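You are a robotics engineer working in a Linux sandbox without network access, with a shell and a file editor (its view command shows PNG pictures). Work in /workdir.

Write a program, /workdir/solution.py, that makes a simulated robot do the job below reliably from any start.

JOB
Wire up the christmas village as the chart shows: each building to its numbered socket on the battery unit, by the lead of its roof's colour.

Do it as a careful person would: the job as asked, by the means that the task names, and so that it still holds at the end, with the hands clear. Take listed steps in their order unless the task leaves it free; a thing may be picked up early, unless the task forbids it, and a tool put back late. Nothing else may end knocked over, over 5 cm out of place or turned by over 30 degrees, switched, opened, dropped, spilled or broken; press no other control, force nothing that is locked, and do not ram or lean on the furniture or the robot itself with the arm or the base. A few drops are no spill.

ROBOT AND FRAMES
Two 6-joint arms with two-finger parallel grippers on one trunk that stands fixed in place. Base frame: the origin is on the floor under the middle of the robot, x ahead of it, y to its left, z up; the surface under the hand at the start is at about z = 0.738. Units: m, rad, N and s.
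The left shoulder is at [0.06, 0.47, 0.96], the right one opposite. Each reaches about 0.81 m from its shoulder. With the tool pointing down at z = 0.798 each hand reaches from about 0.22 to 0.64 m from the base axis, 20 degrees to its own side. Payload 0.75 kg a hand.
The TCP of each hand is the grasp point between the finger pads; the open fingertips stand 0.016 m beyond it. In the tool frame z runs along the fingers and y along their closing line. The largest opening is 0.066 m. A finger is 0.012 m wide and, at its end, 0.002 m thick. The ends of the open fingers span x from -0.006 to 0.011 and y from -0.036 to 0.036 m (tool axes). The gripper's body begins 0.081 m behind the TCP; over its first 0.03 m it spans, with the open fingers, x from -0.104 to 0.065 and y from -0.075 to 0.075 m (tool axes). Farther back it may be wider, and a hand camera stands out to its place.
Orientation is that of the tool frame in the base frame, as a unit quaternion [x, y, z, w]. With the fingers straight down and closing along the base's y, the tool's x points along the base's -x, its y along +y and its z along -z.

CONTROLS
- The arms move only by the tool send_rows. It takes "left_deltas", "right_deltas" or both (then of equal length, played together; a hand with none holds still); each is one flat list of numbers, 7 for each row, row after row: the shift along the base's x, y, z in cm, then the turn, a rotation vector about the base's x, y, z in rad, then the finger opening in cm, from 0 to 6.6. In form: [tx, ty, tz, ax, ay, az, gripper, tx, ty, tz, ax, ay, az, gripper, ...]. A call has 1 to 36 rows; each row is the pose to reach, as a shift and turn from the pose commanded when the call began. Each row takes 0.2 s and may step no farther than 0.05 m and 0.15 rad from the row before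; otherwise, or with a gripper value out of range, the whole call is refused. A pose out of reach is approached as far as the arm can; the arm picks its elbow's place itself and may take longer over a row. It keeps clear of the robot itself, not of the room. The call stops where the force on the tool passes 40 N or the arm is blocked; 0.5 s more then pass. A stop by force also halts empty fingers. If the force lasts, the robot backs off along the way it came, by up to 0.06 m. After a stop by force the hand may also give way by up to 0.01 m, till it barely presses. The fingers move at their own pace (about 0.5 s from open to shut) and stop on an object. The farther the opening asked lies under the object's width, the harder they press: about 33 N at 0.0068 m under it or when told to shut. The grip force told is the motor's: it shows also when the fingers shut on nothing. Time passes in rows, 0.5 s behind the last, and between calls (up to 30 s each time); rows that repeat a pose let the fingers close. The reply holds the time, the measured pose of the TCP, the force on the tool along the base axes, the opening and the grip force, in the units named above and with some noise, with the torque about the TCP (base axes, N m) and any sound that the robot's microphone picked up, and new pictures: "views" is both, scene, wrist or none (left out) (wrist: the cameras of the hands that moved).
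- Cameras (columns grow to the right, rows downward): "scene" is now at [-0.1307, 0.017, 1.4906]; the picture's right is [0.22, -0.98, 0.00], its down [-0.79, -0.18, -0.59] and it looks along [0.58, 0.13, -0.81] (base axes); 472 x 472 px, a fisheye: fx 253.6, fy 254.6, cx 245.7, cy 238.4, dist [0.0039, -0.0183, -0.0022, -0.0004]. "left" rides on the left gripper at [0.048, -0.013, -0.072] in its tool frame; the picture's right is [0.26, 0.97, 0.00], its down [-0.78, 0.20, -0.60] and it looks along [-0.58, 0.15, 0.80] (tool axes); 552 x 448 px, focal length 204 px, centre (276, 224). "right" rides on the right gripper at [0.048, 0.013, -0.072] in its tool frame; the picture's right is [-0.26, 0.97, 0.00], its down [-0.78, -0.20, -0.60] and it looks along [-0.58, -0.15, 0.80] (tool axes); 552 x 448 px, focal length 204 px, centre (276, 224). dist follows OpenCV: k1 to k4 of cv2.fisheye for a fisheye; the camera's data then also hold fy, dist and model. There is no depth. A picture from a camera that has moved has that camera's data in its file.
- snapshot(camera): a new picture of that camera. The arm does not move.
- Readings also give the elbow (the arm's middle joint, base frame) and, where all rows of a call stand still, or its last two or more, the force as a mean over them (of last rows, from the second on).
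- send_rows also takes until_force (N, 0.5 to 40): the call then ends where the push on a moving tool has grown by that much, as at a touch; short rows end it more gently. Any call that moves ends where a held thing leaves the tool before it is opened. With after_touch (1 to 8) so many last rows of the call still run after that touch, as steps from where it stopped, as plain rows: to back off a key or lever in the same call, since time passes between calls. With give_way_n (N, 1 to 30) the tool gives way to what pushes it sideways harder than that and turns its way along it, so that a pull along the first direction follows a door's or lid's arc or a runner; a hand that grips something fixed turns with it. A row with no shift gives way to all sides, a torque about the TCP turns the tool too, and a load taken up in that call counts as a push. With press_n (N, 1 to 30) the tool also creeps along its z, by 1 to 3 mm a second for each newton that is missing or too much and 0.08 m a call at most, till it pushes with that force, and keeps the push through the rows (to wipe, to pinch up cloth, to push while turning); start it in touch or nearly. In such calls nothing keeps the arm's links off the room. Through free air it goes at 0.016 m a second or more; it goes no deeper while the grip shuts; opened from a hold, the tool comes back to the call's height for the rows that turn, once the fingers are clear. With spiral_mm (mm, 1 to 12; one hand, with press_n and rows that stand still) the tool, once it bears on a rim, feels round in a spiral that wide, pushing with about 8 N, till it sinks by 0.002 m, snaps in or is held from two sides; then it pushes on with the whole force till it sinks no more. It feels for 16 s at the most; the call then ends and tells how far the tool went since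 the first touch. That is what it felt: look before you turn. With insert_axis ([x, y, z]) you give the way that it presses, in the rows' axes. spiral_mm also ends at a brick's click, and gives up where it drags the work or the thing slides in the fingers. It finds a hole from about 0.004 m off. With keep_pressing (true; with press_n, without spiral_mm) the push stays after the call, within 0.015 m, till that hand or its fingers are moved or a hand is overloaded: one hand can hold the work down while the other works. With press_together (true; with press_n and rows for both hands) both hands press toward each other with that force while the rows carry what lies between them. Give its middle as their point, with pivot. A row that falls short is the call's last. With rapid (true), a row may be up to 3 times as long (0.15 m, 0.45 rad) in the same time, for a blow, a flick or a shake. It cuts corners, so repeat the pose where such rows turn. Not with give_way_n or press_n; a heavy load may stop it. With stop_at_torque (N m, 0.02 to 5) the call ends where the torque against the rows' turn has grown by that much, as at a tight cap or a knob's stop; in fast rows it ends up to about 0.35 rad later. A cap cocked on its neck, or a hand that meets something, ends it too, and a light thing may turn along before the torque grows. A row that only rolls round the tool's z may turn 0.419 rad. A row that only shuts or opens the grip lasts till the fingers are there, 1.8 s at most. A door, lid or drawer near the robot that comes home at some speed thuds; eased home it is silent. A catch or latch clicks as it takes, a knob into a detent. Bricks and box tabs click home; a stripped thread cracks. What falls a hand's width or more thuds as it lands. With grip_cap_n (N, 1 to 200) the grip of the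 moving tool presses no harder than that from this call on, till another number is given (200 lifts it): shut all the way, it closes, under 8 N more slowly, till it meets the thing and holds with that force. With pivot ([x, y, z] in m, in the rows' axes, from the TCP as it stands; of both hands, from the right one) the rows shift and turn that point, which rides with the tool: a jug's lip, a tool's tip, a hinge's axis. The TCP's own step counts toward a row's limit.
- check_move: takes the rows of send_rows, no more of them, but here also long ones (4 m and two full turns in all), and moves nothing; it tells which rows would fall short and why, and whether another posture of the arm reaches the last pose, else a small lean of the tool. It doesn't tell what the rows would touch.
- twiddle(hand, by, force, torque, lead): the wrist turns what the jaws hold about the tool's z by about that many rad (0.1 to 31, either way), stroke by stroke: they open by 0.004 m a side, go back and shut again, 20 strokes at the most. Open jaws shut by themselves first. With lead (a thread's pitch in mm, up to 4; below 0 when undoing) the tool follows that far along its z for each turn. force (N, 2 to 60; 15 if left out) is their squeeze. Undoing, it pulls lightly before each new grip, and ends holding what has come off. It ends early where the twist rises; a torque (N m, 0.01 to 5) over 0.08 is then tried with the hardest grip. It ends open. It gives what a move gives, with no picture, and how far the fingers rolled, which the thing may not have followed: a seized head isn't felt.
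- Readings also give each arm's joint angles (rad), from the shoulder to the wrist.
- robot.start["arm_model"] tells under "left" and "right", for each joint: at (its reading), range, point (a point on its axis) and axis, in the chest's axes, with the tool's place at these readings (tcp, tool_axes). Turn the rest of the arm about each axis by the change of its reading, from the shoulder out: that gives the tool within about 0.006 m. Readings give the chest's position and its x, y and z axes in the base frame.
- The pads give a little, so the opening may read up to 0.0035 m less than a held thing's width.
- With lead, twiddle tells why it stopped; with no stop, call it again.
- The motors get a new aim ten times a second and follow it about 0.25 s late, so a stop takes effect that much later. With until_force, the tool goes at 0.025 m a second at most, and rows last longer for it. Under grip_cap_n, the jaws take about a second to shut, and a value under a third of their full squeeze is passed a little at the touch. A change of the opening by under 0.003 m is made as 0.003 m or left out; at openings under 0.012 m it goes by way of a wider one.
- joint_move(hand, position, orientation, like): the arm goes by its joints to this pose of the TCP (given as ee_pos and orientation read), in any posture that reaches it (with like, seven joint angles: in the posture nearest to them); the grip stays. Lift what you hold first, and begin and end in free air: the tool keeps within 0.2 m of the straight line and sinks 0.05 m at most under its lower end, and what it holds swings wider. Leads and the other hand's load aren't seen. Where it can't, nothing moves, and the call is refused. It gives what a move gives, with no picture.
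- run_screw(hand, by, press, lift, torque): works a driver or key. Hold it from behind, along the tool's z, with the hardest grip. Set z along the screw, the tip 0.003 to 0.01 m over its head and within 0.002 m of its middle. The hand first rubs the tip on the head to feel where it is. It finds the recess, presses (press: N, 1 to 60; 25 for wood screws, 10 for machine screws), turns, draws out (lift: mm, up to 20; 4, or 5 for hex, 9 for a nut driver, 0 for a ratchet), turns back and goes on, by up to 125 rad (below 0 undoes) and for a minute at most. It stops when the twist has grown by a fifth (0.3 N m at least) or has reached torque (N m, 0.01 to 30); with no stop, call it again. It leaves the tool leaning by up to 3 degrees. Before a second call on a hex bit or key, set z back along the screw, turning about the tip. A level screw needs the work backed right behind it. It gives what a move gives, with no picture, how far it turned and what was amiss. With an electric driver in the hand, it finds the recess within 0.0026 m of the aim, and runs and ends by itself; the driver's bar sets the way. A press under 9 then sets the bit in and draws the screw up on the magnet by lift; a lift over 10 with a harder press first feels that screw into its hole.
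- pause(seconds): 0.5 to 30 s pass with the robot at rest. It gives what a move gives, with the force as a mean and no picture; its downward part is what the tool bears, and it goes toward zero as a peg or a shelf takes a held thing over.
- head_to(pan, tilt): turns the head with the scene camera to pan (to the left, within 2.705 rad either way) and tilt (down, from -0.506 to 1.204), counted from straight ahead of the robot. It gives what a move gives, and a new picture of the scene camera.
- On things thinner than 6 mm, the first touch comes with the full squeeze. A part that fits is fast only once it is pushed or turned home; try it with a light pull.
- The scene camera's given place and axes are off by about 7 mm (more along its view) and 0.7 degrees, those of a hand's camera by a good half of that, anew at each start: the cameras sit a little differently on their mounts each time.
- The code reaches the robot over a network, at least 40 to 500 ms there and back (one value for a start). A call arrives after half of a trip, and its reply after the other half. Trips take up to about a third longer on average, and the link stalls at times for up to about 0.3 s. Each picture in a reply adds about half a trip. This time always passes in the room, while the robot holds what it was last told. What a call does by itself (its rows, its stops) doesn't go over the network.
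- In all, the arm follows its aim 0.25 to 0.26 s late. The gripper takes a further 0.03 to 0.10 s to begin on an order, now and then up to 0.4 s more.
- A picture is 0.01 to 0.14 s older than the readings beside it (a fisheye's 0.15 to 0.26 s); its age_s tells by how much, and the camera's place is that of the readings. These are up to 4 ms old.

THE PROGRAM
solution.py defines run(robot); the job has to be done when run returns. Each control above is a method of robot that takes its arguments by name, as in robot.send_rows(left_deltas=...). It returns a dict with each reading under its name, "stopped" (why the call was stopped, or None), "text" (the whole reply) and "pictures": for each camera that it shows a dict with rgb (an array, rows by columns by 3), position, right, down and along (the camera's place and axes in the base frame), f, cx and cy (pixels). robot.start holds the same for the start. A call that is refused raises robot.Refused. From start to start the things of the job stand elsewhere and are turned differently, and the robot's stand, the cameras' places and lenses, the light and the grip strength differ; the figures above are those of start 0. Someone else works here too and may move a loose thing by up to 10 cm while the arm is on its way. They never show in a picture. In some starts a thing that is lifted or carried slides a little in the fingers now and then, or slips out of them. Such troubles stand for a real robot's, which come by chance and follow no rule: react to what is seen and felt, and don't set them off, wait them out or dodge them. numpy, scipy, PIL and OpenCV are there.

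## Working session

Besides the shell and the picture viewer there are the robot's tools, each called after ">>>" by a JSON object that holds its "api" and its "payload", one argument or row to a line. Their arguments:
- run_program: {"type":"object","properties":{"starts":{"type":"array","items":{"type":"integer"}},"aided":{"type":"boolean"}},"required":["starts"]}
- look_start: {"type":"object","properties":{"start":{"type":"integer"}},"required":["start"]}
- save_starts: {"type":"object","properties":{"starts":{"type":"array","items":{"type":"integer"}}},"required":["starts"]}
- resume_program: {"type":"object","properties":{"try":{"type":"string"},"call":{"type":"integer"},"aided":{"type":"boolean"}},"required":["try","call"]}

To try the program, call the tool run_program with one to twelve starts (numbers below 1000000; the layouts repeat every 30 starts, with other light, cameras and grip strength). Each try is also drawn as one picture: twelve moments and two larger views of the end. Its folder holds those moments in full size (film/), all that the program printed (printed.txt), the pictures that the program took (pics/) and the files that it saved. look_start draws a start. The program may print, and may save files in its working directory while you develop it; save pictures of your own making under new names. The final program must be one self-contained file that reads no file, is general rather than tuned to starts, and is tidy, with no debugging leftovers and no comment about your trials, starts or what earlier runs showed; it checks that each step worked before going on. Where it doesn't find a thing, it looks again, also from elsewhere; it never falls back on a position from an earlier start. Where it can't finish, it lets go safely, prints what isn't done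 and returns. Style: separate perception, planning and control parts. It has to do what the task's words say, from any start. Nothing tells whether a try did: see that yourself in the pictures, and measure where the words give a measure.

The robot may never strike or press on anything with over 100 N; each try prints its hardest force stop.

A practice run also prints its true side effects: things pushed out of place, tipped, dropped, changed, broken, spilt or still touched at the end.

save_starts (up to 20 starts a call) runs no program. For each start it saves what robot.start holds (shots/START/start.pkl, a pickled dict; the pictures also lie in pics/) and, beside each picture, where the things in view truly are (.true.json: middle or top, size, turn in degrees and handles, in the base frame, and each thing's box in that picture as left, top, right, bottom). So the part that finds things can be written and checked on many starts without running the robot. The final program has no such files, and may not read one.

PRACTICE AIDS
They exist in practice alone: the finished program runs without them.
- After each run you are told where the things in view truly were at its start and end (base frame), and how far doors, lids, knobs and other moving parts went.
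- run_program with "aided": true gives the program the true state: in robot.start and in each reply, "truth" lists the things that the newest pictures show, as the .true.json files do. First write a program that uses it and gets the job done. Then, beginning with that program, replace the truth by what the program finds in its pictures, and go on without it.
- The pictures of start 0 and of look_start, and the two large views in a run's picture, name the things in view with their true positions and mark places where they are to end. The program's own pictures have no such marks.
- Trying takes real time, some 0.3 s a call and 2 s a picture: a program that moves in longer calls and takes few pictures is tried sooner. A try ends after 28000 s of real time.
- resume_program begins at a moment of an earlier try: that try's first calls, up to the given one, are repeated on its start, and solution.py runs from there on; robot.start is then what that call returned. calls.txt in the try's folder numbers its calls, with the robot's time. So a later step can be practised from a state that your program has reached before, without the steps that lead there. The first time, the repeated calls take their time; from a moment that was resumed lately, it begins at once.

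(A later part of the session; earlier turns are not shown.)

```bash
cd /workdir && ls && ls dev src && wc -l src/*.py && cat dev/build.sh dev/tail.py dev/ed.py
```

```text
dev
pics
runs
shots
solution.py
src
start0
dev:
S.py
T.png
__pycache__
aims.py
base.py
body.py
build.sh
cal4.pkl
calib.pkl
calib.py
calstudy.py
cam.py
crop.py
db.pkl
e.py
e1.py
e2.py
ed.py
fit.py
kv.py
l017_0.pkl
l017_1.pkl
l017_2.pkl
l017_3.pkl
l019_0.pkl
l019_1.pkl
lab.py
lay.pkl
mkdb.py
mklay.py
mont.py
mont2.py
moved.py
mv.py
pic.py
plan.py
plugtest.py
sum.py
t.py
t2.py
tail.py
tr.py
trials.py
v
x1.py
x2.py
x3.py
x4.py

src:
00_header.py
10_geometry.py
20_model.py
30_cameras.py
32_unit.py
33_buildings.py
34_plugs.py
35_sockets.py
40_planning.py
42_grasps.py
50_control.py
55_handling.py
58_survey.py
60_job.py
   17 src/00_header.py
  157 src/10_geometry.py
  148 src/20_model.py
  196 src/30_cameras.py
   74 src/32_unit.py
   84 src/33_buildings.py
  153 src/34_plugs.py
   19 src/35_sockets.py
  118 src/40_planning.py
  152 src/42_grasps.py
  178 src/50_control.py
  188 src/55_handling.py
  153 src/58_survey.py
   70 src/60_job.py
 1707 total
#!/bin/bash
# build.sh [final]
cd /workdir
python3 - "$@" <<'P'
import glob,sys,re
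s="\n\n".join(open(f).read() for f in sorted(glob.glob('src/*.py')))
if 'final' in sys.argv:
    s="".join(l for l in s.splitlines(True) if not re.match(r'\s*(NOTE|KEEP)\(',l))
else: s+=open('dev/tail.py').read()
compile(s,'solution.py','exec');open('solution.py','w').write(s);print(len(s.splitlines()),'lines')
P


# ---- development wrapper ----
import pickle, time, traceback
np.set_printoptions(linewidth=200, suppress=True, precision=4)
cv2.setNumThreads(1)
_LOG, _KEPT, _OUT = [], [], open("notes.txt", "w")
_JOB = []


def NOTE(*a):
    r = _LOG[-1][2]
    print(f"[{len(_LOG) - 1} {r.get('time_s')}]", *a, file=_OUT, flush=True)


def KEEP(kind, view=None, **more):
    job = _JOB[0]
    hand = [h for h, a in job.arms.items() if view is not None and a.calibration is view.calibration]
    _KEPT.append(dict(kind=kind, call=len(_LOG) - 1, hand=hand[0] if hand else "scene",
                      cal={h: a.calibration.values.copy() for h, a in job.arms.items()}, village=_plain(job.village), **_plain(more)))


def _plain(x):
    if isinstance(x, dict):
    if isinstance(x, set):
    if isinstance(x, (list, tuple)):
        return type(x)(_plain(v) for v in x)
    if type(x).__name__ in ("View", "Arm", "Patch"):
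        return None
    if hasattr(x, "__dict__") and not isinstance(x, np.ndarray):
        return {"__class__": type(x).__name__, **_plain(vars(x))}
    return x


class _Spy:
    def __init__(self, robot):
        self._robot, self.start, self.Refused = robot, robot.start, robot.Refused
        _LOG.append(("start", {}, robot.start))

    def __getattr__(self, name):
        def call(**k):
            r = getattr(self._robot, name)(**k)
            _LOG.append((name, k, r))
            if _JOB:
                r["_aim"] = {h: (a.aim.p, a.aim.R) for h, a in _JOB[0].arms.items()}
            return r
        return call


_run, _init = run, Job.__init__


def _spy_init(self, robot):
    _init(self, robot)
    _JOB.append(self)


Job.__init__ = _spy_init


def run(robot):
    t0, c0 = time.time(), time.process_time()
    try:
        _run(_Spy(robot))
    except Exception:
        NOTE("CRASH", traceback.format_exc())
        print("CRASH", traceback.format_exc()[-120:])
    finally:
        NOTE("real", round(time.time() - t0), "cpu", round(time.process_time() - c0))
        pickle.dump((_LOG, _KEPT), open("log.pkl", "wb"))


import json
_RNG = np.random.default_rng()


def _json(**k):
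    return json.dumps(k)


def _tilt(hand):
    r = hand.arm.reply
    return [t["tilt"] for t in r.get("truth") or [] if hand.held and t["name"] == hand.held.colour + " plug" and np.linalg.norm(t["centre"] - hand.arm.pose.p) < .04]
def sub(f,old,new,n=1):
    f='/workdir/'+(f if '.' in f else 'src/'+f+'.py');s=open(f).read();assert s.count(old)>=1,(f,old);assert n!=1 or s.count(old)==1,('many',f,old);open(f,'w').write(s.replace(old,new))
def between(f,a,b,new):
    f='/workdir/'+(f if '.' in f else 'src/'+f+'.py');s=open(f).read();i=s.index(a);j=s.index(b,i+1) if b else len(s);open(f,'w').write(s[:i]+new+s[j:])
```

```bash
cd /workdir && cat src/00_header.py src/10_geometry.py src/20_model.py src/30_cameras.py
```

```text
"""Wire up the christmas village as its chart shows.

The head camera finds the battery unit. Each arm then calibrates its joints and its camera on
the unit's markings, and the hand cameras read the chart and find the buildings and the plugs.
Every lead goes into its building first and into its numbered socket afterwards.

Parts: geometry, models, perception, planning, control, the job. Units: m, rad, N.
"""
from collections import Counter
from dataclasses import dataclass, field, replace
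from functools import cached_property, lru_cache
from itertools import combinations, product

import cv2
import numpy as np
from scipy.optimize import least_squares
from scipy.spatial.transform import Rotation
# ----------------------------------------------------------------------------
# Geometry and kinematics
# ----------------------------------------------------------------------------

UP = np.array([0.0, 0.0, 1.0])
SIDE = {"left": 1.0, "right": -1.0}
JOINTS = [0, 1, 3, 4, 5, 6]                 # the moving ones of the seven readings
UPPER_ARM = np.array([0.05955, 0.0, 0.3])
FOREARM = 0.3
WRIST_TO_TCP = 0.1997
WRIST_REACH = 0.604
TOOL_IN_WRIST = np.array([[0.0, 0, 1], [0, 1, 0], [-1, 0, 0]])


def unit(v):
    v = np.asarray(v, float)
    return v / np.linalg.norm(v, axis=-1, keepdims=True)


def turn(rotvec):
    return cv2.Rodrigues(np.asarray(rotvec, float))[0]


def rotvec_of(matrix):
    return Rotation.from_matrix(matrix).as_rotvec()


def heading(yaw):
    return np.array([np.cos(yaw), np.sin(yaw), 0.0])


def yaw_of(v):
    return float(np.arctan2(v[1], v[0]))


def wrap(angle):
    return (angle + np.pi) % (2 * np.pi) - np.pi


def angle_between(a, b):
    return float(np.arccos(np.clip(unit(a) @ unit(b), -1, 1)))


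def frame_from(z, x):
    """The rotation with this z axis whose x axis is nearest to the given one."""
    z = unit(z)
    x = unit(x - z * (x @ z))
    return np.column_stack([x, np.cross(z, x), z])


class Pose:
    """A rigid frame: origin p, axes in the columns of R."""

    def __init__(self, p, R=None):
        self.p = np.array(p, float)
        self.R = np.eye(3) if R is None else np.array(R, float)

    @staticmethod
    def level(p, yaw):
        return Pose(p, turn(UP * yaw))

    def __mul__(self, other):
        return Pose(self.p + self.R @ other.p, self.R @ other.R)

    def inverse(self):
        return Pose(-self.R.T @ self.p, self.R.T)

    def to_world(self, points):
        return np.asarray(points, float) @ self.R.T + self.p

    def to_local(self, points):
        return (np.asarray(points, float) - self.p) @ self.R

    def shifted(self, by):
        return Pose(self.p + by, self.R)

    def toward(self, other, share):
        """The pose that lies this share of the way to the other one."""
        return Pose(self.p + share * (other.p - self.p),
                    turn(share * rotvec_of(other.R @ self.R.T)) @ self.R)

    @property
    def yaw(self):
        return yaw_of(self.R[:, 0])


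class Kinematics:
    """Waist, shoulder, elbow and a spherical wrist."""

    def __init__(self, hand, model, chest):
        self.sign = -SIDE[hand]
        self.shoulder = np.array(model["point"][1]) + np.round(chest, 3)
        self.limits = np.array(model["range"])[JOINTS]

    def chain(self, q):
        """The tool's pose, and each joint's axis and place."""
        s = self.sign
        waist = turn([0, 0, s * q[0]])
        upper = waist @ turn([0, q[1], 0])
        fore = upper @ turn([0, q[2] - np.pi / 2, 0])
        rolled = fore @ turn([s * q[3], 0, 0])
        bent = rolled @ turn([0, q[4], 0])
        elbow = self.shoulder + upper @ UPPER_ARM
        wrist = elbow + fore[:, 0] * FOREARM
        tool = Pose(wrist + bent[:, 0] * WRIST_TO_TCP, bent @ turn([s * q[5], 0, 0]) @ TOOL_IN_WRIST)
        axes = [s * UP, waist[:, 1], waist[:, 1], s * fore[:, 0], rolled[:, 1], s * bent[:, 0]]
        places = [self.shoulder, self.shoulder, elbow, wrist, wrist, wrist]
        return tool, np.array(axes), np.array(places)

    def forward(self, q):
        return self.chain(q)[0]

    def jacobian(self, q, point):
        """How a point that rides with the tool moves with each joint (3 x 6)."""
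        _, axes, places = self.chain(q)
        return np.cross(axes, point - places).T

    def _reach(self, point, tip):
        """Waist, shoulder and elbow that bring a tip (in the forearm's frame) nearest to a point."""
        v = point - self.shoulder
        out = np.sqrt(max(v[0]**2 + v[1]**2 - tip[1]**2, 1e-6))
        upper, fore = np.linalg.norm(UPPER_ARM), np.hypot(tip[0], tip[2])
        span = np.clip(np.hypot(out, v[2]), abs(upper - fore) + 0.01, upper + fore - 0.001)
        rise = np.arctan2(v[2], out) + np.arccos((upper**2 + span**2 - fore**2) / (2 * upper * span))
        fold = np.arccos((span**2 - upper**2 - fore**2) / (2 * upper * fore))
        slant = np.arctan2(UPPER_ARM[2], UPPER_ARM[0])
        return [self.sign * (yaw_of(v) - np.arctan2(tip[1], out)), slant - rise,
                fold + np.arctan2(tip[2], tip[0]) - slant + np.pi / 2]

    def placed(self, point, wrist):
        """The posture with these wrist angles that brings the TCP nearest to a point."""
        hand = turn([self.sign * wrist[0], 0, 0]) @ turn([0, wrist[1], 0])[:, 0]
        return np.r_[self._reach(point, hand * WRIST_TO_TCP + [FOREARM, 0, 0]), wrist]

    def stretch(self, pose):
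        """How far the wrist is from the shoulder."""
        return np.linalg.norm(pose.p - pose.R[:, 2] * WRIST_TO_TCP - self.shoulder)

    def postures(self, pose):
        """The two elbow-up postures that reach a pose (none if out of reach), limits aside."""
        s = self.sign
        if not 0.15 < self.stretch(pose) < WRIST_REACH:
            return []
        arm = self._reach(pose.p - pose.R[:, 2] * WRIST_TO_TCP, [FOREARM, 0, 0])
        fore = turn(UP * s * arm[0]) @ turn([0, arm[1] + arm[2] - np.pi / 2, 0])
        m = fore.T @ pose.R @ TOOL_IN_WRIST.T
        bend = np.arccos(np.clip(m[0, 0], -1, 1))
        return [np.array([*arm, s * np.arctan2(k * m[1, 0], -k * m[2, 0]), k * bend,
                          s * np.arctan2(k * m[0, 1], k * m[0, 2])]) for k in (1, -1)]

    def nearest(self, pose, like):
        """The posture for a pose that continues from the given one."""
        found = [like + wrap(q - like) for q in self.postures(pose)]
        return min(found, key=lambda q: np.abs(q - like).sum(), default=None)

    def margin(self, q):
        return float(np.minimum(q - self.limits[:, 0], self.limits[:, 1] - q).min())
# ----------------------------------------------------------------------------
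# Models of the hand and of the things
# ----------------------------------------------------------------------------

TABLE_GUESS = 0.74                          # only to begin the search for the true height
SOCKETS = 6
SOCKET_PITCH = 0.04
RING_RADIUS, HOLE_RADIUS = 0.0092, 0.0035
DIGIT_OFFSET = -0.029                       # from a socket toward the unit's front
UNIT_HEIGHT, BASE_HEIGHT, HOUSE_HEIGHT, CHART_HEIGHT = 0.036, 0.018, 0.16, 0.3
CHART_SLOPE = np.radians(55)
PLUG_RADIUS, BODY_HALF, PLUG_HALF = 0.006, 0.013, 0.023     # pin and cord sleeve end at PLUG_HALF
COLOURS = {"red": (0.95, 0.29, 0.28), "orange": (1.1, 0.65, 0.35), "yellow": (1.15, 1.08, 0.48),
           "green": (0.4, 0.74, 0.42), "blue": (0.38, 0.57, 0.94), "purple": (0.62, 0.4, 0.78)}   # shares of white
WIDE_OPEN = 0.066

# Cross-sections in the tool frame: z, x from, x to, y from, y to (fingers: y from the pad).
FINGER = np.array([[0.0155, -0.0015, 0.0085, 0, 0.002], [-0.042, -0.0135, 0.022, 0, 0.023],
                   [-0.055, -0.016, 0.030, 0, 0.027], [-0.081, -0.010, 0.024, 0, 0.027]])
HAND_PARTS = [[[-0.081, -0.030, 0.035, -0.075, 0.075], [-0.115, -0.030, 0.035, -0.075, 0.075]],
              [[-0.095, -0.103, -0.030, -0.022, 0.022], [-0.135, -0.118, -0.030, -0.022, 0.022]],
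              [[-0.070, 0.040, 0.056, -0.028, 0.028], [-0.082, 0.035, 0.067, -0.028, 0.028],
               [-0.100, 0.035, 0.060, -0.028, 0.028]],
              [[-0.115, -0.050, 0.035, -0.035, 0.035], [-0.235, -0.055, 0.035, -0.035, 0.035]]]


def finger_sections(opening, side):
    return np.c_[FINGER[:, :3], side * (FINGER[:, 3:] + opening / 2)]


def outline_points(sections, step):
    """Points all over the skin of a body that is given by rectangular cross-sections."""
    def spread(a, b):
        return np.linspace(a, b, 2 + int(np.max(np.abs(b - a)) / step))

    sections, points = np.array(sections), []
    for near, far in zip(sections, sections[1:]):
        for z, x0, x1, y0, y1 in spread(near, far):
            points += [(x, y, z) for x in spread(x0, x1) for y in spread(y0, y1)
                       if x in (x0, x1) or y in (y0, y1) or z == sections[0, 0]]
    return np.array(points)


@lru_cache(maxsize=None)
def hand_points(opening):
    fingers = [outline_points(finger_sections(opening, side), 0.008) for side in (1, -1)]
    return np.vstack(fingers + [outline_points(part, 0.018) for part in HAND_PARTS])


@dataclass
class Block:
    """An upright obstacle: its extent along x and y of a level frame, and its top's height."""
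    frame: Pose
    x: tuple
    y: tuple
    top: float

    def beside(self, points):
        local = self.frame.to_local(points)[..., :2]
        return np.maximum([self.x[0], self.y[0]] - local, local - [self.x[1], self.y[1]])

    def covers(self, points, margin=0.0):
        return self.beside(points).max(-1) < margin

    def distance(self, points):
        gaps = np.concatenate([self.beside(points), points[..., 2:] - self.top], -1)
        return np.linalg.norm(np.maximum(gaps, 0), axis=-1) + np.minimum(gaps.max(-1), 0)


def socket_places():
    """The sockets in the battery unit's frame (x to its back, y to its left), number 1 first."""
    return np.outer((SOCKETS - 1) / 2 - np.arange(SOCKETS), [0, SOCKET_PITCH, 0])


def mark_places():
    """The rings and then the digits, in the battery unit's frame."""
    return np.vstack([socket_places(), socket_places() + [DIGIT_OFFSET, 0, 0]])


@dataclass(eq=False)
class Plug:
    colour: str
    middle: np.ndarray
    axis: np.ndarray                                # toward the pin
    score: float = 0.0

    def carried(self, frame):
        """The plug in the outer frame, where it is given in this one."""
        return Plug(self.colour, frame.to_world(self.middle), frame.R @ self.axis, self.score)

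    @property
    def tip(self):
        return self.middle + PLUG_HALF * self.axis

    def block(self):
        return Block(Pose.level(self.middle, yaw_of(self.axis)), (-0.02, 0.02), (-0.004, 0.004), self.middle[2] + 0.004)


@dataclass(frozen=True)
class End:
    """One of the twelve connections to make."""
    colour: str
    at_unit: bool

    def __str__(self):
        return f"{self.colour} lead at the {'battery unit' if self.at_unit else 'building'}"


@dataclass
class Village:
    """What is known of the things on the table."""
    table: float = TABLE_GUESS
    unit: Pose = None                               # on top, in the middle of the row of sockets
    buildings: dict = field(default_factory=dict)   # by colour: at the socket, x toward the house
    chart: list = None                              # the colour for each of the unit's sockets
    loose: list = field(default_factory=list)       # plugs, as they were last seen lying
    seated: set = field(default_factory=set)        # ends

    def socket(self, end):
        if end.at_unit:
            return self.unit * Pose(socket_places()[self.chart.index(end.colour)])
        return self.buildings[end.colour]

    def flats(self):
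        """What a plug can lie on."""
        return [Block(self.unit, (-1, 1), (-1, 1), self.table),
                Block(self.unit, (-0.044, 0.036), (-0.125, 0.125), self.table + UNIT_HEIGHT),
                *(Block(frame, (-0.022, 0.102), (-0.05, 0.05), self.table + BASE_HEIGHT)
                  for frame in self.buildings.values())]

    def uprights(self):
        """The houses, the seated plugs and the chart."""
        row = Pose([np.median([frame.p[0] for frame in self.buildings.values()]), 0, 0])
        sockets = [self.socket(end) for end in self.seated]
        width = (-PLUG_RADIUS, PLUG_RADIUS)
        return [*(Block(frame, (0.03, 0.102), (-0.046, 0.046), self.table + HOUSE_HEIGHT)
                  for frame in self.buildings.values()),
                *(Block(socket, width, width, socket.p[2] + BODY_HALF + PLUG_HALF) for socket in sockets),
                Block(row, (0.15, 1), (-1, 1), self.table + CHART_HEIGHT)]

    def blocks(self):
        """All obstacles; until the buildings are found, generous steps over where they may be."""
        if self.buildings:
            return self.flats() + self.uprights()
        ahead = Pose([self.unit.p[0] if self.unit else 0.4, 0, 0])
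        return [Block(ahead, (-1, 1), (-1, 1), self.table + 0.07),
                Block(ahead, (0.06, 1), (-1, 1), self.table + HOUSE_HEIGHT + 0.01),
                Block(ahead, (0.22, 1), (-1, 1), self.table + CHART_HEIGHT)]
# ----------------------------------------------------------------------------
# Perception: pictures and calibration
# ----------------------------------------------------------------------------

def tint(rgb):
    """Colours on a scale on which a change of hue counts for more than light and shade."""
    level = np.log(rgb + 15)
    return level - 0.55 * level.mean(-1, keepdims=True)


def hue(rgb):
    red, green, blue = np.moveaxis(np.asarray(rgb), -1, 0)
    return np.arctan2(np.sqrt(3) * (green - blue), 2 * red - green - blue)


def colour_name(ratio):
    """The lead colour that is nearest in hue to a colour, given in shares of white."""
    return min(COLOURS, key=lambda name: abs(wrap(hue(ratio) - hue(COLOURS[name]))))


def coloured(ratio, name):
    """Which of these colours, given in shares of white, are of a lead's colour."""
    return ((abs(wrap(hue(ratio) - hue(COLOURS[name]))) < np.radians(25 if name in ("green", "purple") else 12))
            & (np.ptp(ratio, axis=-1) > 0.5 * np.ptp(COLOURS[name])))


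class Calibration:
    """How far an arm's joints and its camera's mount are off from what is read."""
    SPREAD = np.array([0.03, 0.015, 0.015, 0.06, 0.06, 0.06] + [0.004] * 3 + [0.007] * 3)

    def __init__(self, kinematics):
        self.kinematics = kinematics
        self.values = np.zeros(12)
        self.white = np.full(3, 200.0)

    @property
    def offsets(self):
        return self.values[:6]

    @property
    def mount(self):
        return Pose(self.values[6:9], turn(self.values[9:]))

    def true(self, angles, read):
        """Where a frame on the hand is that is read so at these joint readings."""
        forward = self.kinematics.forward
        return forward(angles + self.offsets) * forward(angles).inverse() * read


class Lens:
    def __init__(self, picture):
        self.size = np.array(picture["rgb"].shape[1::-1])
        self.focal = np.array([picture["f"], picture.get("fy", picture["f"])])
        self.centre = np.array([picture["cx"], picture["cy"]]) - 0.5
        self.fisheye = picture["dist"] if picture.get("model") == "fisheye" else None

    def pixels(self, local):
        if self.fisheye is None:
            return self.centre + self.focal * local[..., :2] / np.maximum(local[..., 2:], 1e-3)
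        off = np.maximum(np.linalg.norm(local[..., :2], axis=-1, keepdims=True), 1e-9)
        angle = np.arctan2(off, local[..., 2:])
        bent = angle * np.polyval([*self.fisheye[::-1], 1], angle**2)
        return self.centre + self.focal * local[..., :2] * bent / off

    def free_of_fingers(self, mount, opening, margin=0.002):
        """A mask of the pixels that the fingers leave free."""
        mask = np.ones(self.size[::-1], np.uint8)
        for side in (1, -1):
            sections = finger_sections(opening, side) + margin * np.array([1, -1, 1, -side, side])
            for k in range(len(sections) - 1):
                local = mount.to_local(outline_points(sections[k:k + 2], 0.01))
                pixels = self.pixels(local[local[:, 2] > 0.003])
                cv2.fillConvexPoly(mask, cv2.convexHull(pixels.astype(np.int32)), 0)
        return mask


def camera_pose(picture):
    axes = np.column_stack([picture["right"], picture["down"], picture["along"]])
    return Pose(picture["position"], Rotation.from_matrix(axes).as_matrix())


class View:
    """A picture and where it was taken from; a hand's view follows that hand's calibration."""

    def __init__(self, picture, calibration=None, angles=None, free=None):
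        self.rgb = picture["rgb"].astype(np.float32)
        self.lens = Lens(picture)
        self.read = camera_pose(picture)
        self.calibration, self.angles = calibration, angles
        self.free = np.ones(self.rgb.shape[:2], np.uint8) if free is None else free

    @property
    def camera(self):
        if self.calibration is None:
            return self.read
        return self.calibration.true(self.angles, self.read) * self.calibration.mount

    @property
    def white(self):
        return self.calibration.white

    @cached_property
    def tint(self):
        return tint(self.rgb)

    def shows(self, points):
        return sample(self.free, self.pixels(points).reshape(1, -1, 2), cv2.BORDER_CONSTANT).all()

    def pixels(self, points):
        return self.lens.pixels(self.camera.to_local(points))


def sample(image, pixels, border=cv2.BORDER_REPLICATE):
    """The image's values at a two-dimensional array of pixels."""
    return cv2.remap(image, np.clip(pixels, -9, 9999).astype(np.float32), None, cv2.INTER_LINEAR, borderMode=border)


class Patch:
    """A view laid flat onto a plane: rows run along the plane's x, columns along its y."""

    def __init__(self, view, plane, half_x, half_y, cell):
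        self.plane, self.cell = plane, cell
        self.middle = np.round(np.array([half_x, half_y]) / cell).astype(int)
        self.points = self.place(np.moveaxis(np.indices(2 * self.middle + 1), 0, -1))
        pixels = view.pixels(self.points)
        self.rgb = sample(view.rgb, pixels)
        self.seen = sample(view.free, pixels, cv2.BORDER_CONSTANT) > 0

    def place(self, cells):
        return self.plane.p + (np.asarray(cells) - self.middle) * self.cell @ self.plane.R[:, :2].T

    def cells(self, points):
        return self.plane.to_local(points)[..., :2] / self.cell + self.middle

    def stencil(self, radius, yaw=0.0):
        """The x and y of a square of cells about its middle, in axes turned by yaw."""
        n = int(np.ceil(radius / self.cell))
        x, y = np.mgrid[-n:n + 1, -n:n + 1] * self.cell
        return x * np.cos(yaw) + y * np.sin(yaw), y * np.cos(yaw) - x * np.sin(yaw)


def likeness(image, pattern):
    """The normalised correlation of a pattern with an image, at each of the image's cells."""
    padded = np.pad(image, [(n // 2, n // 2) for n in pattern.shape], mode="edge")
    return cv2.matchTemplate(padded.astype(np.float32), pattern.astype(np.float32), cv2.TM_CCOEFF_NORMED)


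def mean_over(image, shape):
    """The image's mean over a shape that is laid on each cell."""
    return cv2.filter2D(image.astype(np.float32), -1, (shape / shape.sum()).astype(np.float32),
                        borderType=cv2.BORDER_REPLICATE)


def peaks(score, least, apart):
    """The cells of the local maxima, best first."""
    highest = cv2.dilate(score, np.ones((2 * apart + 1,) * 2, np.uint8))
    cells = np.argwhere((score >= highest) & (score > least))
    return cells[np.argsort(-score[tuple(cells.T)])]


@dataclass
class Sighting:
    """Where a view shows some named marks that lie at one height over the table."""
    view: View
    names: list
    height: float
    places: np.ndarray

    def __post_init__(self):
        self.pixels = self.view.pixels(self.places)


def adjust(sightings, table):
    """Fit calibrations, table height and marks to all sightings; the calibrations are updated.

    Returns the table's height, the marks' places by name, and each sighting's misfit in pixels.
    """
    calibrations = list(dict.fromkeys(s.view.calibration for s in sightings))
    marks = {name: np.r_[place[:2], s.height] for s in sightings for name, place in zip(s.names, s.places)}
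    rows = [[list(marks).index(name) for name in s.names] for s in sightings]
    first, count = np.array(list(marks.values())), 12 * len(calibrations)

    def apply(x):
        for calibration, values in zip(calibrations, x[:count].reshape(-1, 12)):
            calibration.values = values * Calibration.SPREAD
        return first + np.c_[x[count + 1:].reshape(-1, 2) * 0.01, np.full(len(first), table + x[count] * 0.01)]

    def misfits(x):
        places = apply(x)
        return [(s.view.pixels(places[row]) - s.pixels).ravel() for s, row in zip(sightings, rows)]

    start = np.concatenate([c.values / Calibration.SPREAD for c in calibrations] + [np.zeros(1 + 2 * len(first))])
    best = least_squares(lambda x: np.concatenate(misfits(x) + [x[:count + 1]]), start,
                         loss="soft_l1", f_scale=1.0, xtol=1e-5, ftol=1e-5).x
    return (table + best[count] * 0.01, dict(zip(marks, apply(best))),
            np.array([np.sqrt(np.mean(m**2)) for m in misfits(best)]))
```

```bash
cd /workdir && cat src/32_unit.py src/33_buildings.py src/34_plugs.py src/35_sockets.py
```

```text
# ----------------------------------------------------------------------------
# Perception: the battery unit
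# ----------------------------------------------------------------------------

def find_unit_roughly(view, table):
    """The dark green box with white marks, in a view of the whole table."""
    patch = Patch(view, Pose([0.45, 0, table + UNIT_HEIGHT]), 0.4, 0.6, 0.004)
    red, green, _ = np.moveaxis(patch.rgb, -1, 0)
    greenish = np.clip((green - red) / (green + red + 20), -0.15, 0.1)
    pale = patch.rgb.min(-1)
    ground = cv2.morphologyEx(pale, cv2.MORPH_OPEN, np.ones((7, 7), np.uint8))
    marked = (pale - ground) / (pale + ground + 20)
    best = (0.2, None)
    for yaw in np.radians(np.arange(-88, 92, 4)):
        x, y = patch.stencil(0.16, yaw)
        inside = (abs(x + 0.005) < 0.04) & (abs(y) < 0.125)
        around = (abs(x + 0.012) < 0.07) & (abs(y) < 0.15) & ~inside
        marks = (abs(x + 0.014) < 0.024) & (abs(y) < 0.11) & (np.cos(2 * np.pi * y / SOCKET_PITCH) < -0.3)
        score = (mean_over(greenish, inside) - mean_over(greenish, around)
                 + mean_over(marked, marks) - mean_over(marked, inside & ~marks))
        if score.max() > best[0]:
            best = (score.max(), Pose.level(patch.place(np.unravel_index(score.argmax(), score.shape)), yaw))
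    return best[1]


def find_rings(patch):
    """The places of the white rings round empty sockets."""
    radius = np.hypot(*patch.stencil(RING_RADIUS + 0.003))
    ring = cv2.GaussianBlur(((radius > HOLE_RADIUS) & (radius < RING_RADIUS)).astype(np.float32), (0, 0), 1)
    pale = patch.rgb.min(-1)
    contrast = mean_over(pale, ring) / (mean_over(pale, radius < HOLE_RADIUS) + 5)
    score = likeness(pale, ring) * patch.seen * (contrast > 1.15)
    return patch.place(peaks(score, 0.55, int(0.012 / patch.cell))[:20])


def white_middle(view, frame, half_x, half_y):
    """The middle of the white mark that lies in a window, or None if it isn't wholly there."""
    patch = Patch(view, frame, half_x, half_y, 0.0004)
    pale = patch.rgb.min(-1)
    rim = np.ones(pale.shape, bool)
    rim[2:-2, 2:-2] = False
    terms = np.dstack([*np.indices(pale.shape), np.ones(pale.shape)])
    lift = pale - terms @ np.linalg.lstsq(terms[rim], pale[rim], rcond=None)[0]
    top = np.percentile(lift, 97)
    weight = np.clip(lift / max(top, 1) - 0.35, 0, 0.3)
    if top < 20 or not patch.seen.all() or weight[rim].mean() > 0.004:
        return None
    return np.tensordot(weight / weight.sum(), patch.points, 2)


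def sight_unit(view, rough):
    """The rings and digits of the whole, empty battery unit, looked for about a rough pose."""
    rings = find_rings(Patch(view, rough, 0.12, 0.22, 0.001))
    for ends in combinations(rings, 2):
        first, last = sorted(ends, key=lambda p: -rough.to_local(p)[1])
        scale = np.linalg.norm(first - last) / ((SOCKETS - 1) * SOCKET_PITCH)
        gaps = np.linalg.norm(np.linspace(first, last, SOCKETS)[:, None] - rings, axis=-1)
        if not 0.8 < scale < 1.25 or gaps.min(1).max() > 0.006:
            continue
        yaw = yaw_of(first - last) - np.pi / 2
        found = {}
        for number, ring in enumerate(rings[gaps.argmin(1)], 1):
            digit = ring + heading(yaw) * DIGIT_OFFSET * scale
            found["ring", number] = white_middle(view, Pose.level(ring, yaw), 0.0125 * scale, 0.014 * scale)
            found["digit", number] = white_middle(view, Pose.level(digit, yaw), 0.0145 * scale, 0.015 * scale)
        found = {name: place for name, place in found.items() if place is not None}
        if len(found) >= SOCKETS:
            return Sighting(view, list(found), UNIT_HEIGHT, np.array(list(found.values())))
    return None


def unit_from_marks(marks):
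    rings = np.array([marks["ring", number] for number in range(1, SOCKETS + 1)])
    return Pose.level(rings.mean(0), yaw_of(socket_places()[:, 1] @ rings) - np.pi / 2)
# ----------------------------------------------------------------------------
# Perception: the buildings and the chart
# ----------------------------------------------------------------------------

def find_holes(patch):
    """The places of small, round, dark holes in something white, the clearest first."""
    x, y = patch.stencil(0.009)
    radius, bearing = np.hypot(x, y), np.arctan2(y, x)
    pale, bright = patch.rgb.min(-1), patch.rgb.max(-1)
    rim = (radius > HOLE_RADIUS + 0.002) & (radius < 0.008)
    sectors = np.array([mean_over(pale, rim & (np.cos(bearing - a) > 0.9)) for a in np.arange(8) * np.pi / 4])
    score = (sectors.min(0) - mean_over(bright, radius < HOLE_RADIUS - 0.0013)) / (mean_over(bright, rim) + 25)
    return patch.place(peaks(score * (mean_over(patch.seen, rim) > 0.99), 0.15, int(0.012 / patch.cell)))


def dark_middle(view, place):
    """The middle of the hole that lies about this place."""
    for _ in range(2):
        patch = Patch(view, Pose(place), 0.006, 0.006, 0.0002)
        grey, radius = patch.rgb.mean(-1), np.linalg.norm(patch.points - place, axis=-1)
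        light, dark = np.median(grey[(radius > 0.0055) & (radius < 0.0075)]), np.percentile(grey, 5)
        weight = np.clip((light - grey) / max(light - dark, 1) - 0.3, 0, 0.3) * (radius < 0.0055) + 1e-9
        place = np.tensordot(weight / weight.sum(), patch.points, 2)
    return place


def base_yaw(view, hole):
    """The turn of a building, from the edges of the part of its base that lies before the house."""
    patch = Patch(view, Pose(hole), 0.08, 0.08, 0.001)
    pale = cv2.GaussianBlur(cv2.morphologyEx(patch.rgb.min(-1), cv2.MORPH_CLOSE,
                                             cv2.getStructuringElement(cv2.MORPH_ELLIPSE, (9, 9))), (0, 0), 1.5)
    slopes = np.dstack(np.gradient(pale)) * patch.seen[..., None]

    def outline(yaw):
        x, y, _ = np.moveaxis(Pose.level(hole, yaw).to_local(patch.points), -1, 0)
        along, across = slopes @ heading(yaw)[:2], slopes @ heading(yaw + np.pi / 2)[:2]
        edges = [(along, -x, abs(y) < 0.04, 0.026), (-across, y, abs(x + 0.003) < 0.024, 0.044),
                 (across, -y, abs(x + 0.003) < 0.024, 0.044)]
        return sum(np.convolve(np.histogram(out[part], 24, (least, least + 0.024), weights=rise[part])[0],
                               [1, 2, 1]).max() for rise, out, part, least in edges)

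    return max(np.radians(np.arange(-44, 45, 2)), key=outline)


@dataclass
class BuildingSeen:
    view: View
    frame: Pose
    white: np.ndarray
    colour: str


def find_buildings(view, middle, half_x, half_y):
    """The buildings about a place on the bases' level: a hole in a white base, a roof behind it."""
    found = []
    for hole in find_holes(Patch(view, Pose(middle), half_x, half_y, 0.001)):
        around = Patch(view, Pose(hole), 0.014, 0.014, 0.001)
        white = np.median(around.rgb, (0, 1))
        plain = np.abs(around.rgb - white).max(-1) < 0.15 * white.max()
        if (plain & around.seen).mean() < 0.72 or white.min() < 0.55 * white.max():
            continue
        hole = dark_middle(view, hole)
        frame = Pose.level(hole, base_yaw(view, hole))
        slope = Patch(view, frame * Pose([0.044, 0, 0.064], turn([0, -np.pi / 4, 0])), 0.005, 0.034, 0.001)
        shares = {name: np.mean(coloured(slope.rgb / white, name) & slope.seen) for name in COLOURS}
        if slope.seen.mean() > 0.7 and max(shares.values()) > 0.12:
            found.append(BuildingSeen(view, frame, white, max(shares, key=shares.get)))
    return found


def read_chart(view, middle):
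    """The colours of the chart's rows from socket 1 down, read off the drawn plugs and roofs, or None."""
    patch = Patch(view, Pose(middle, turn([0, -CHART_SLOPE, 0])), 0.24, 0.4, 0.002)
    paper = cv2.morphologyEx(patch.rgb, cv2.MORPH_CLOSE, np.ones((17, 17), np.uint8)) + 1
    ratio, pale = cv2.blur(patch.rgb / paper, (9, 3)), paper / view.white
    spots = peaks(np.ptp(ratio, axis=-1) * patch.seen * (pale.min(-1) > 0.75 * pale.max(-1)), 0.12, 7)[:60]
    readings = Counter()
    for top, bottom in product(spots, spots):
        height, slant = top - bottom
        gaps = np.linalg.norm((np.linspace(top, bottom, SOCKETS)[:, None] - spots) * [1, 0.5], axis=-1)
        if 55 < height < 130 and abs(slant) < 0.35 * height and gaps.min(1).max() < 3.5:
            readings[tuple(colour_name(ratio[tuple(spot)]) for spot in spots[gaps.argmin(1)])] += 1
    return next((list(colours) for colours, count in readings.most_common()
                 if count > 1 and set(colours) == set(COLOURS)), None)
# ----------------------------------------------------------------------------
# Perception: the plugs
# ----------------------------------------------------------------------------

def plug_outline():
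    """Points round a plug's coloured part: x toward the pin, y, a rim's height, the outward x and y."""
    def rim(x, y):
        return x, y, np.sqrt(PLUG_RADIUS**2 - y**2), np.sign(x), 0

    half = ([(x, PLUG_RADIUS, 0, 0, 1) for x in np.linspace(-0.0115, 0.0115, 12)]
            + [(x, 0.0042 + 0.15 * (x + BODY_HALF), 0, 0, 1) for x in np.linspace(-0.0215, -0.0155, 5)]
            + [rim(BODY_HALF, y) for y in np.linspace(0.0005, 0.0048, 5)]
            + [rim(-BODY_HALF, 0.0052)] * 2)
    return np.vstack([half, np.multiply(half, [1, -1, 1, 1, -1])])


OUTLINE = np.array([[*row, 0.3 * row[0]] for row in plug_outline()])
OUTLINE_IN_HAND = np.array([[*row, row[0] - 0.003 * row[3]] for row in plug_outline() if not -0.012 < row[0] < 0.007])
LEAST_PLUG_SCORE = 0.2
SCATTER = np.vstack([np.zeros(5), np.random.default_rng(0).uniform(-1, 1, (300, 5))])


def outline_scores(lens, tints, middles, axes, outline, gap):
    """How well the pictures show a plug at each of many poses, given in the camera's frame."""
    x, y, rim, out_x, out_y, core_x = outline.T
    behind = np.sum(middles * axes, -1, keepdims=True)
    facing = unit(behind * axes - middles)
    frames = np.stack([axes, np.cross(facing, axes), facing], 1)
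    z = rim * np.sign((x + behind) * out_x)
    spots = [(x + gap * out_x, y + gap * out_y), (x - gap * out_x, y - gap * out_y), (core_x, 0.3 * y)]
    pixels = [lens.pixels(middles[:, None] + np.stack(np.broadcast_arrays(*spot, z), -1) @ frames) for spot in spots]
    scores = []
    for image in tints:
        outer, inner, core = (sample(image, part) for part in pixels)
        outside, inside = np.linalg.norm(outer - core, axis=-1), np.linalg.norm(inner - core, axis=-1)
        scores.append(np.mean((outside - inside) / (outside + inside + 0.1), -1))
    return np.mean(scores, 0)


def fit_plug(lens, tints, guess, shifts, swings, gaps, outline=OUTLINE):
    """Move a plug, in the camera's frame, onto its outline in the pictures, in ever finer steps.

    The rows of shifts (up to three) and swings (up to two) tell how far its middle and axis may move.
    """
    middle, axis, scale = guess.middle, guess.axis, 1.0
    for gap in gaps:
        middles = middle + scale * SCATTER[:, :len(shifts)] @ shifts
        axes = unit(axis + scale * SCATTER[:, 3:3 + len(swings)] @ swings)
        scores = outline_scores(lens, tints, middles, axes, outline, gap)
        best = np.argsort(-scores)[:4]
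        middle, axis, scale = middles[best].mean(0), unit(axes[best].mean(0)), scale * 0.55
    return Plug(guess.colour, middle, axis, float(scores[best].mean()))


def judged(view, plug):
    """The plug with its colour, and a score from 0 to 1 for a plain, vivid body, a sleeve and a bare pin."""
    facing = np.cross(plug.axis, np.cross(view.camera.p - plug.middle, plug.axis))
    patch = Patch(view, Pose(plug.middle, frame_from(facing, plug.axis)), 0.03, 0.03, 0.001)
    x, y = patch.stencil(0.0295)
    body, pin = (abs(x) < 0.0105) & (abs(y) < 0.0035), (abs(x - 0.0195) < 0.003) & (abs(y) < 0.0015)
    tints, ratio, colour = tint(patch.rgb), patch.rgb / view.white, np.median(patch.rgb[body], 0)
    unlike, vivid = np.linalg.norm(tints - tint(colour), axis=-1), np.ptp(ratio, axis=-1) / (ratio.max(-1) + 0.1)
    flanks = min(np.median(unlike[(abs(x) < 0.012) & (abs(y - side) < 0.0025)]) for side in (-0.01, 0.01)) + 1e-3
    plain = 1 - (np.percentile(unlike[body], 60) + 0.02) / flanks
    sleeve = 1 - np.percentile(unlike[(abs(x + 0.0185) < 0.003) & (abs(y) < 0.0015)], 30) / flanks
    surroundings = tint(Patch(view, Pose(plug.middle), 0.12, 0.12, 0.008).rgb)
    rare = np.percentile(np.linalg.norm(surroundings - tint(colour), axis=-1), 10)
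    name = colour_name(colour / view.white)
    strong = np.ptp(colour / view.white) / np.ptp(COLOURS[name]) if name else 0
    bare = 1 - np.percentile(vivid[pin], 30) / (np.median(vivid[body]) + 1e-3)
    proud = min(np.linalg.norm(tints[pin] - np.median(tints[np.roll(pin, side, 1)], 0), axis=-1).mean()
                for side in (-6, 6))
    cues = np.array([plug.score, plain, sleeve, rare, bare, proud, strong])
    score = np.clip(cues / [0.5, 0.75, 0.7, 0.22, 0.65, 0.4, 0.75], 0, 1).prod()
    return Plug(name, plug.middle, plug.axis, float(score))


def find_blobs(patch, white):
    """The places of coloured spots that are thicker than a cord."""
    ground = cv2.medianBlur(patch.rgb.astype(np.uint8), 27).astype(np.float32)
    ratio = patch.rgb / white
    strength = np.linalg.norm(tint(patch.rgb) - tint(ground), axis=-1) * (np.ptp(ratio, axis=-1) > 0.1)
    thick = cv2.morphologyEx(strength, cv2.MORPH_OPEN, cv2.getStructuringElement(cv2.MORPH_ELLIPSE, (5, 5)))
    return patch.place(peaks(cv2.GaussianBlur(thick, (0, 0), 3) * patch.seen, 0.06, 6))


def lying_plug(view, place):
    """The likeliest plug that lies level about this place, in any direction."""
    camera, lens, tints = view.camera, view.lens, [view.tint]
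    grid = np.array(list(product(np.linspace(-0.016, 0.016, 9), (-0.003, 0, 0.003), [0])))
    frames = [Pose.level(place, yaw) for yaw in np.radians(np.arange(0, 360, 15))]
    middles = camera.to_local(np.vstack([frame.to_world(grid) for frame in frames]))
    axes = np.repeat([frame.R[:, 0] @ camera.R for frame in frames], len(grid), 0)
    scores = outline_scores(lens, tints, middles, axes, OUTLINE, 0.0025)
    gaps, found = np.linspace(0.0022, min(0.002, 1.3 * middles[0, 2] / lens.focal[0]), 4), []
    least = max(0.15, 0.6 * scores.max())
    while not found or (len(found) < 5 and found[-1].score < 0.7 and scores.max() > least):
        guess = Plug(None, middles[scores.argmax()], axes[scores.argmax()])
        scores[(axes @ guess.axis > 0.5) & (np.linalg.norm(middles - guess.middle, axis=1) < 0.007)] = -1
        plug = fit_plug(lens, tints, guess, 0.004 * camera.R[:2], [0.25 * np.cross(camera.R[2], guess.axis)], gaps)
        found.append(judged(view, plug.carried(camera)))
    return max(found, key=lambda plug: plug.score)


def resting_place(view, place, village):
    """Where a plug lies that is seen in the direction of this place; None if something upright is there."""
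    eye = view.camera.p

    def on_ray(height):
        return eye + np.multiply.outer((height - eye[2]) / (place[2] - eye[2]), place - eye)

    top = max(flat.top for flat in village.flats() if flat.covers(on_ray(flat.top + PLUG_RADIUS)))
    ray = on_ray(top + np.arange(PLUG_RADIUS, 0.09, 0.004))
    return ray[0] if all(block.distance(ray).min() > 0.003 for block in village.uprights()) else None


def in_plain_sight(view, place):
    down = place - view.camera.p
    around = place + 0.018 * np.array([heading(yaw) for yaw in np.arange(6) * np.pi / 3])
    return np.hypot(*down[:2]) < -down[2] and view.shows(around)


def find_plugs(view, village):
    """The loose plugs under a hand's camera."""
    below = np.r_[view.camera.p[:2], village.table + PLUG_RADIUS]
    radius = view.camera.p[2] - below[2]
    found = []
    for blob in find_blobs(Patch(view, Pose(below), radius, radius, 0.0015), view.white):
        place = resting_place(view, blob, village) if in_plain_sight(view, blob) else None
        if place is not None:
            found.append(lying_plug(view, place))
    return [plug for plug in found if plug.score > LEAST_PLUG_SCORE
            and plug is max((other for other in found if np.linalg.norm(other.middle - plug.middle) < 0.011),
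                            key=lambda other: other.score)]


def refind_plug(view, plug):
    """A closer look at a plug that was seen before; None if it isn't there."""
    across = np.cross(UP, plug.axis)
    for aside in (0, 0.008, -0.008):
        found = lying_plug(view, plug.middle + aside * across)
        if found.colour == plug.colour and found.score > LEAST_PLUG_SCORE:
            return found
    return None


def held_plug(views, mount, guess):
    """How far a plug of known slant sticks out of the fingers, in the tool's frame."""
    lens, tints = views[0].lens, [view.tint for view in views]
    plug = guess.carried(mount.inverse())
    plug = fit_plug(lens, tints, plug, np.array([0.008 * plug.axis, 0.0025 * mount.R[1]]), np.zeros((0, 3)),
                    (0.0015, 0.0012, 0.0009, 0.0007, 0.0006, 0.0006), OUTLINE_IN_HAND)
    return plug.carried(mount)
# ----------------------------------------------------------------------------
# Perception: a socket from close by
# ----------------------------------------------------------------------------

def sight_hole(view, place, within):
    """The middle of the empty socket that lies within this distance of a place, or None."""
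    holes = find_holes(Patch(view, Pose(place), within + 0.012, within + 0.012, 0.0007))
    holes = [hole for hole in holes if np.linalg.norm(hole - place) < within]
    return dark_middle(view, holes[0]) if holes else None


def crossing(rays, height):
    """The place where lines of sight (eye, place seen) meet, given its height roughly."""
    rows, values = [0.08 * UP[None]], [[0.08 * height]]
    for eye, seen in rays:
        along = unit(seen - eye)
        rows.append((np.eye(3) - np.outer(along, along)) * 0.1 / np.linalg.norm(seen - eye))
        values.append(rows[-1] @ eye)
    return np.linalg.lstsq(np.vstack(rows), np.concatenate(values), rcond=None)[0]
```

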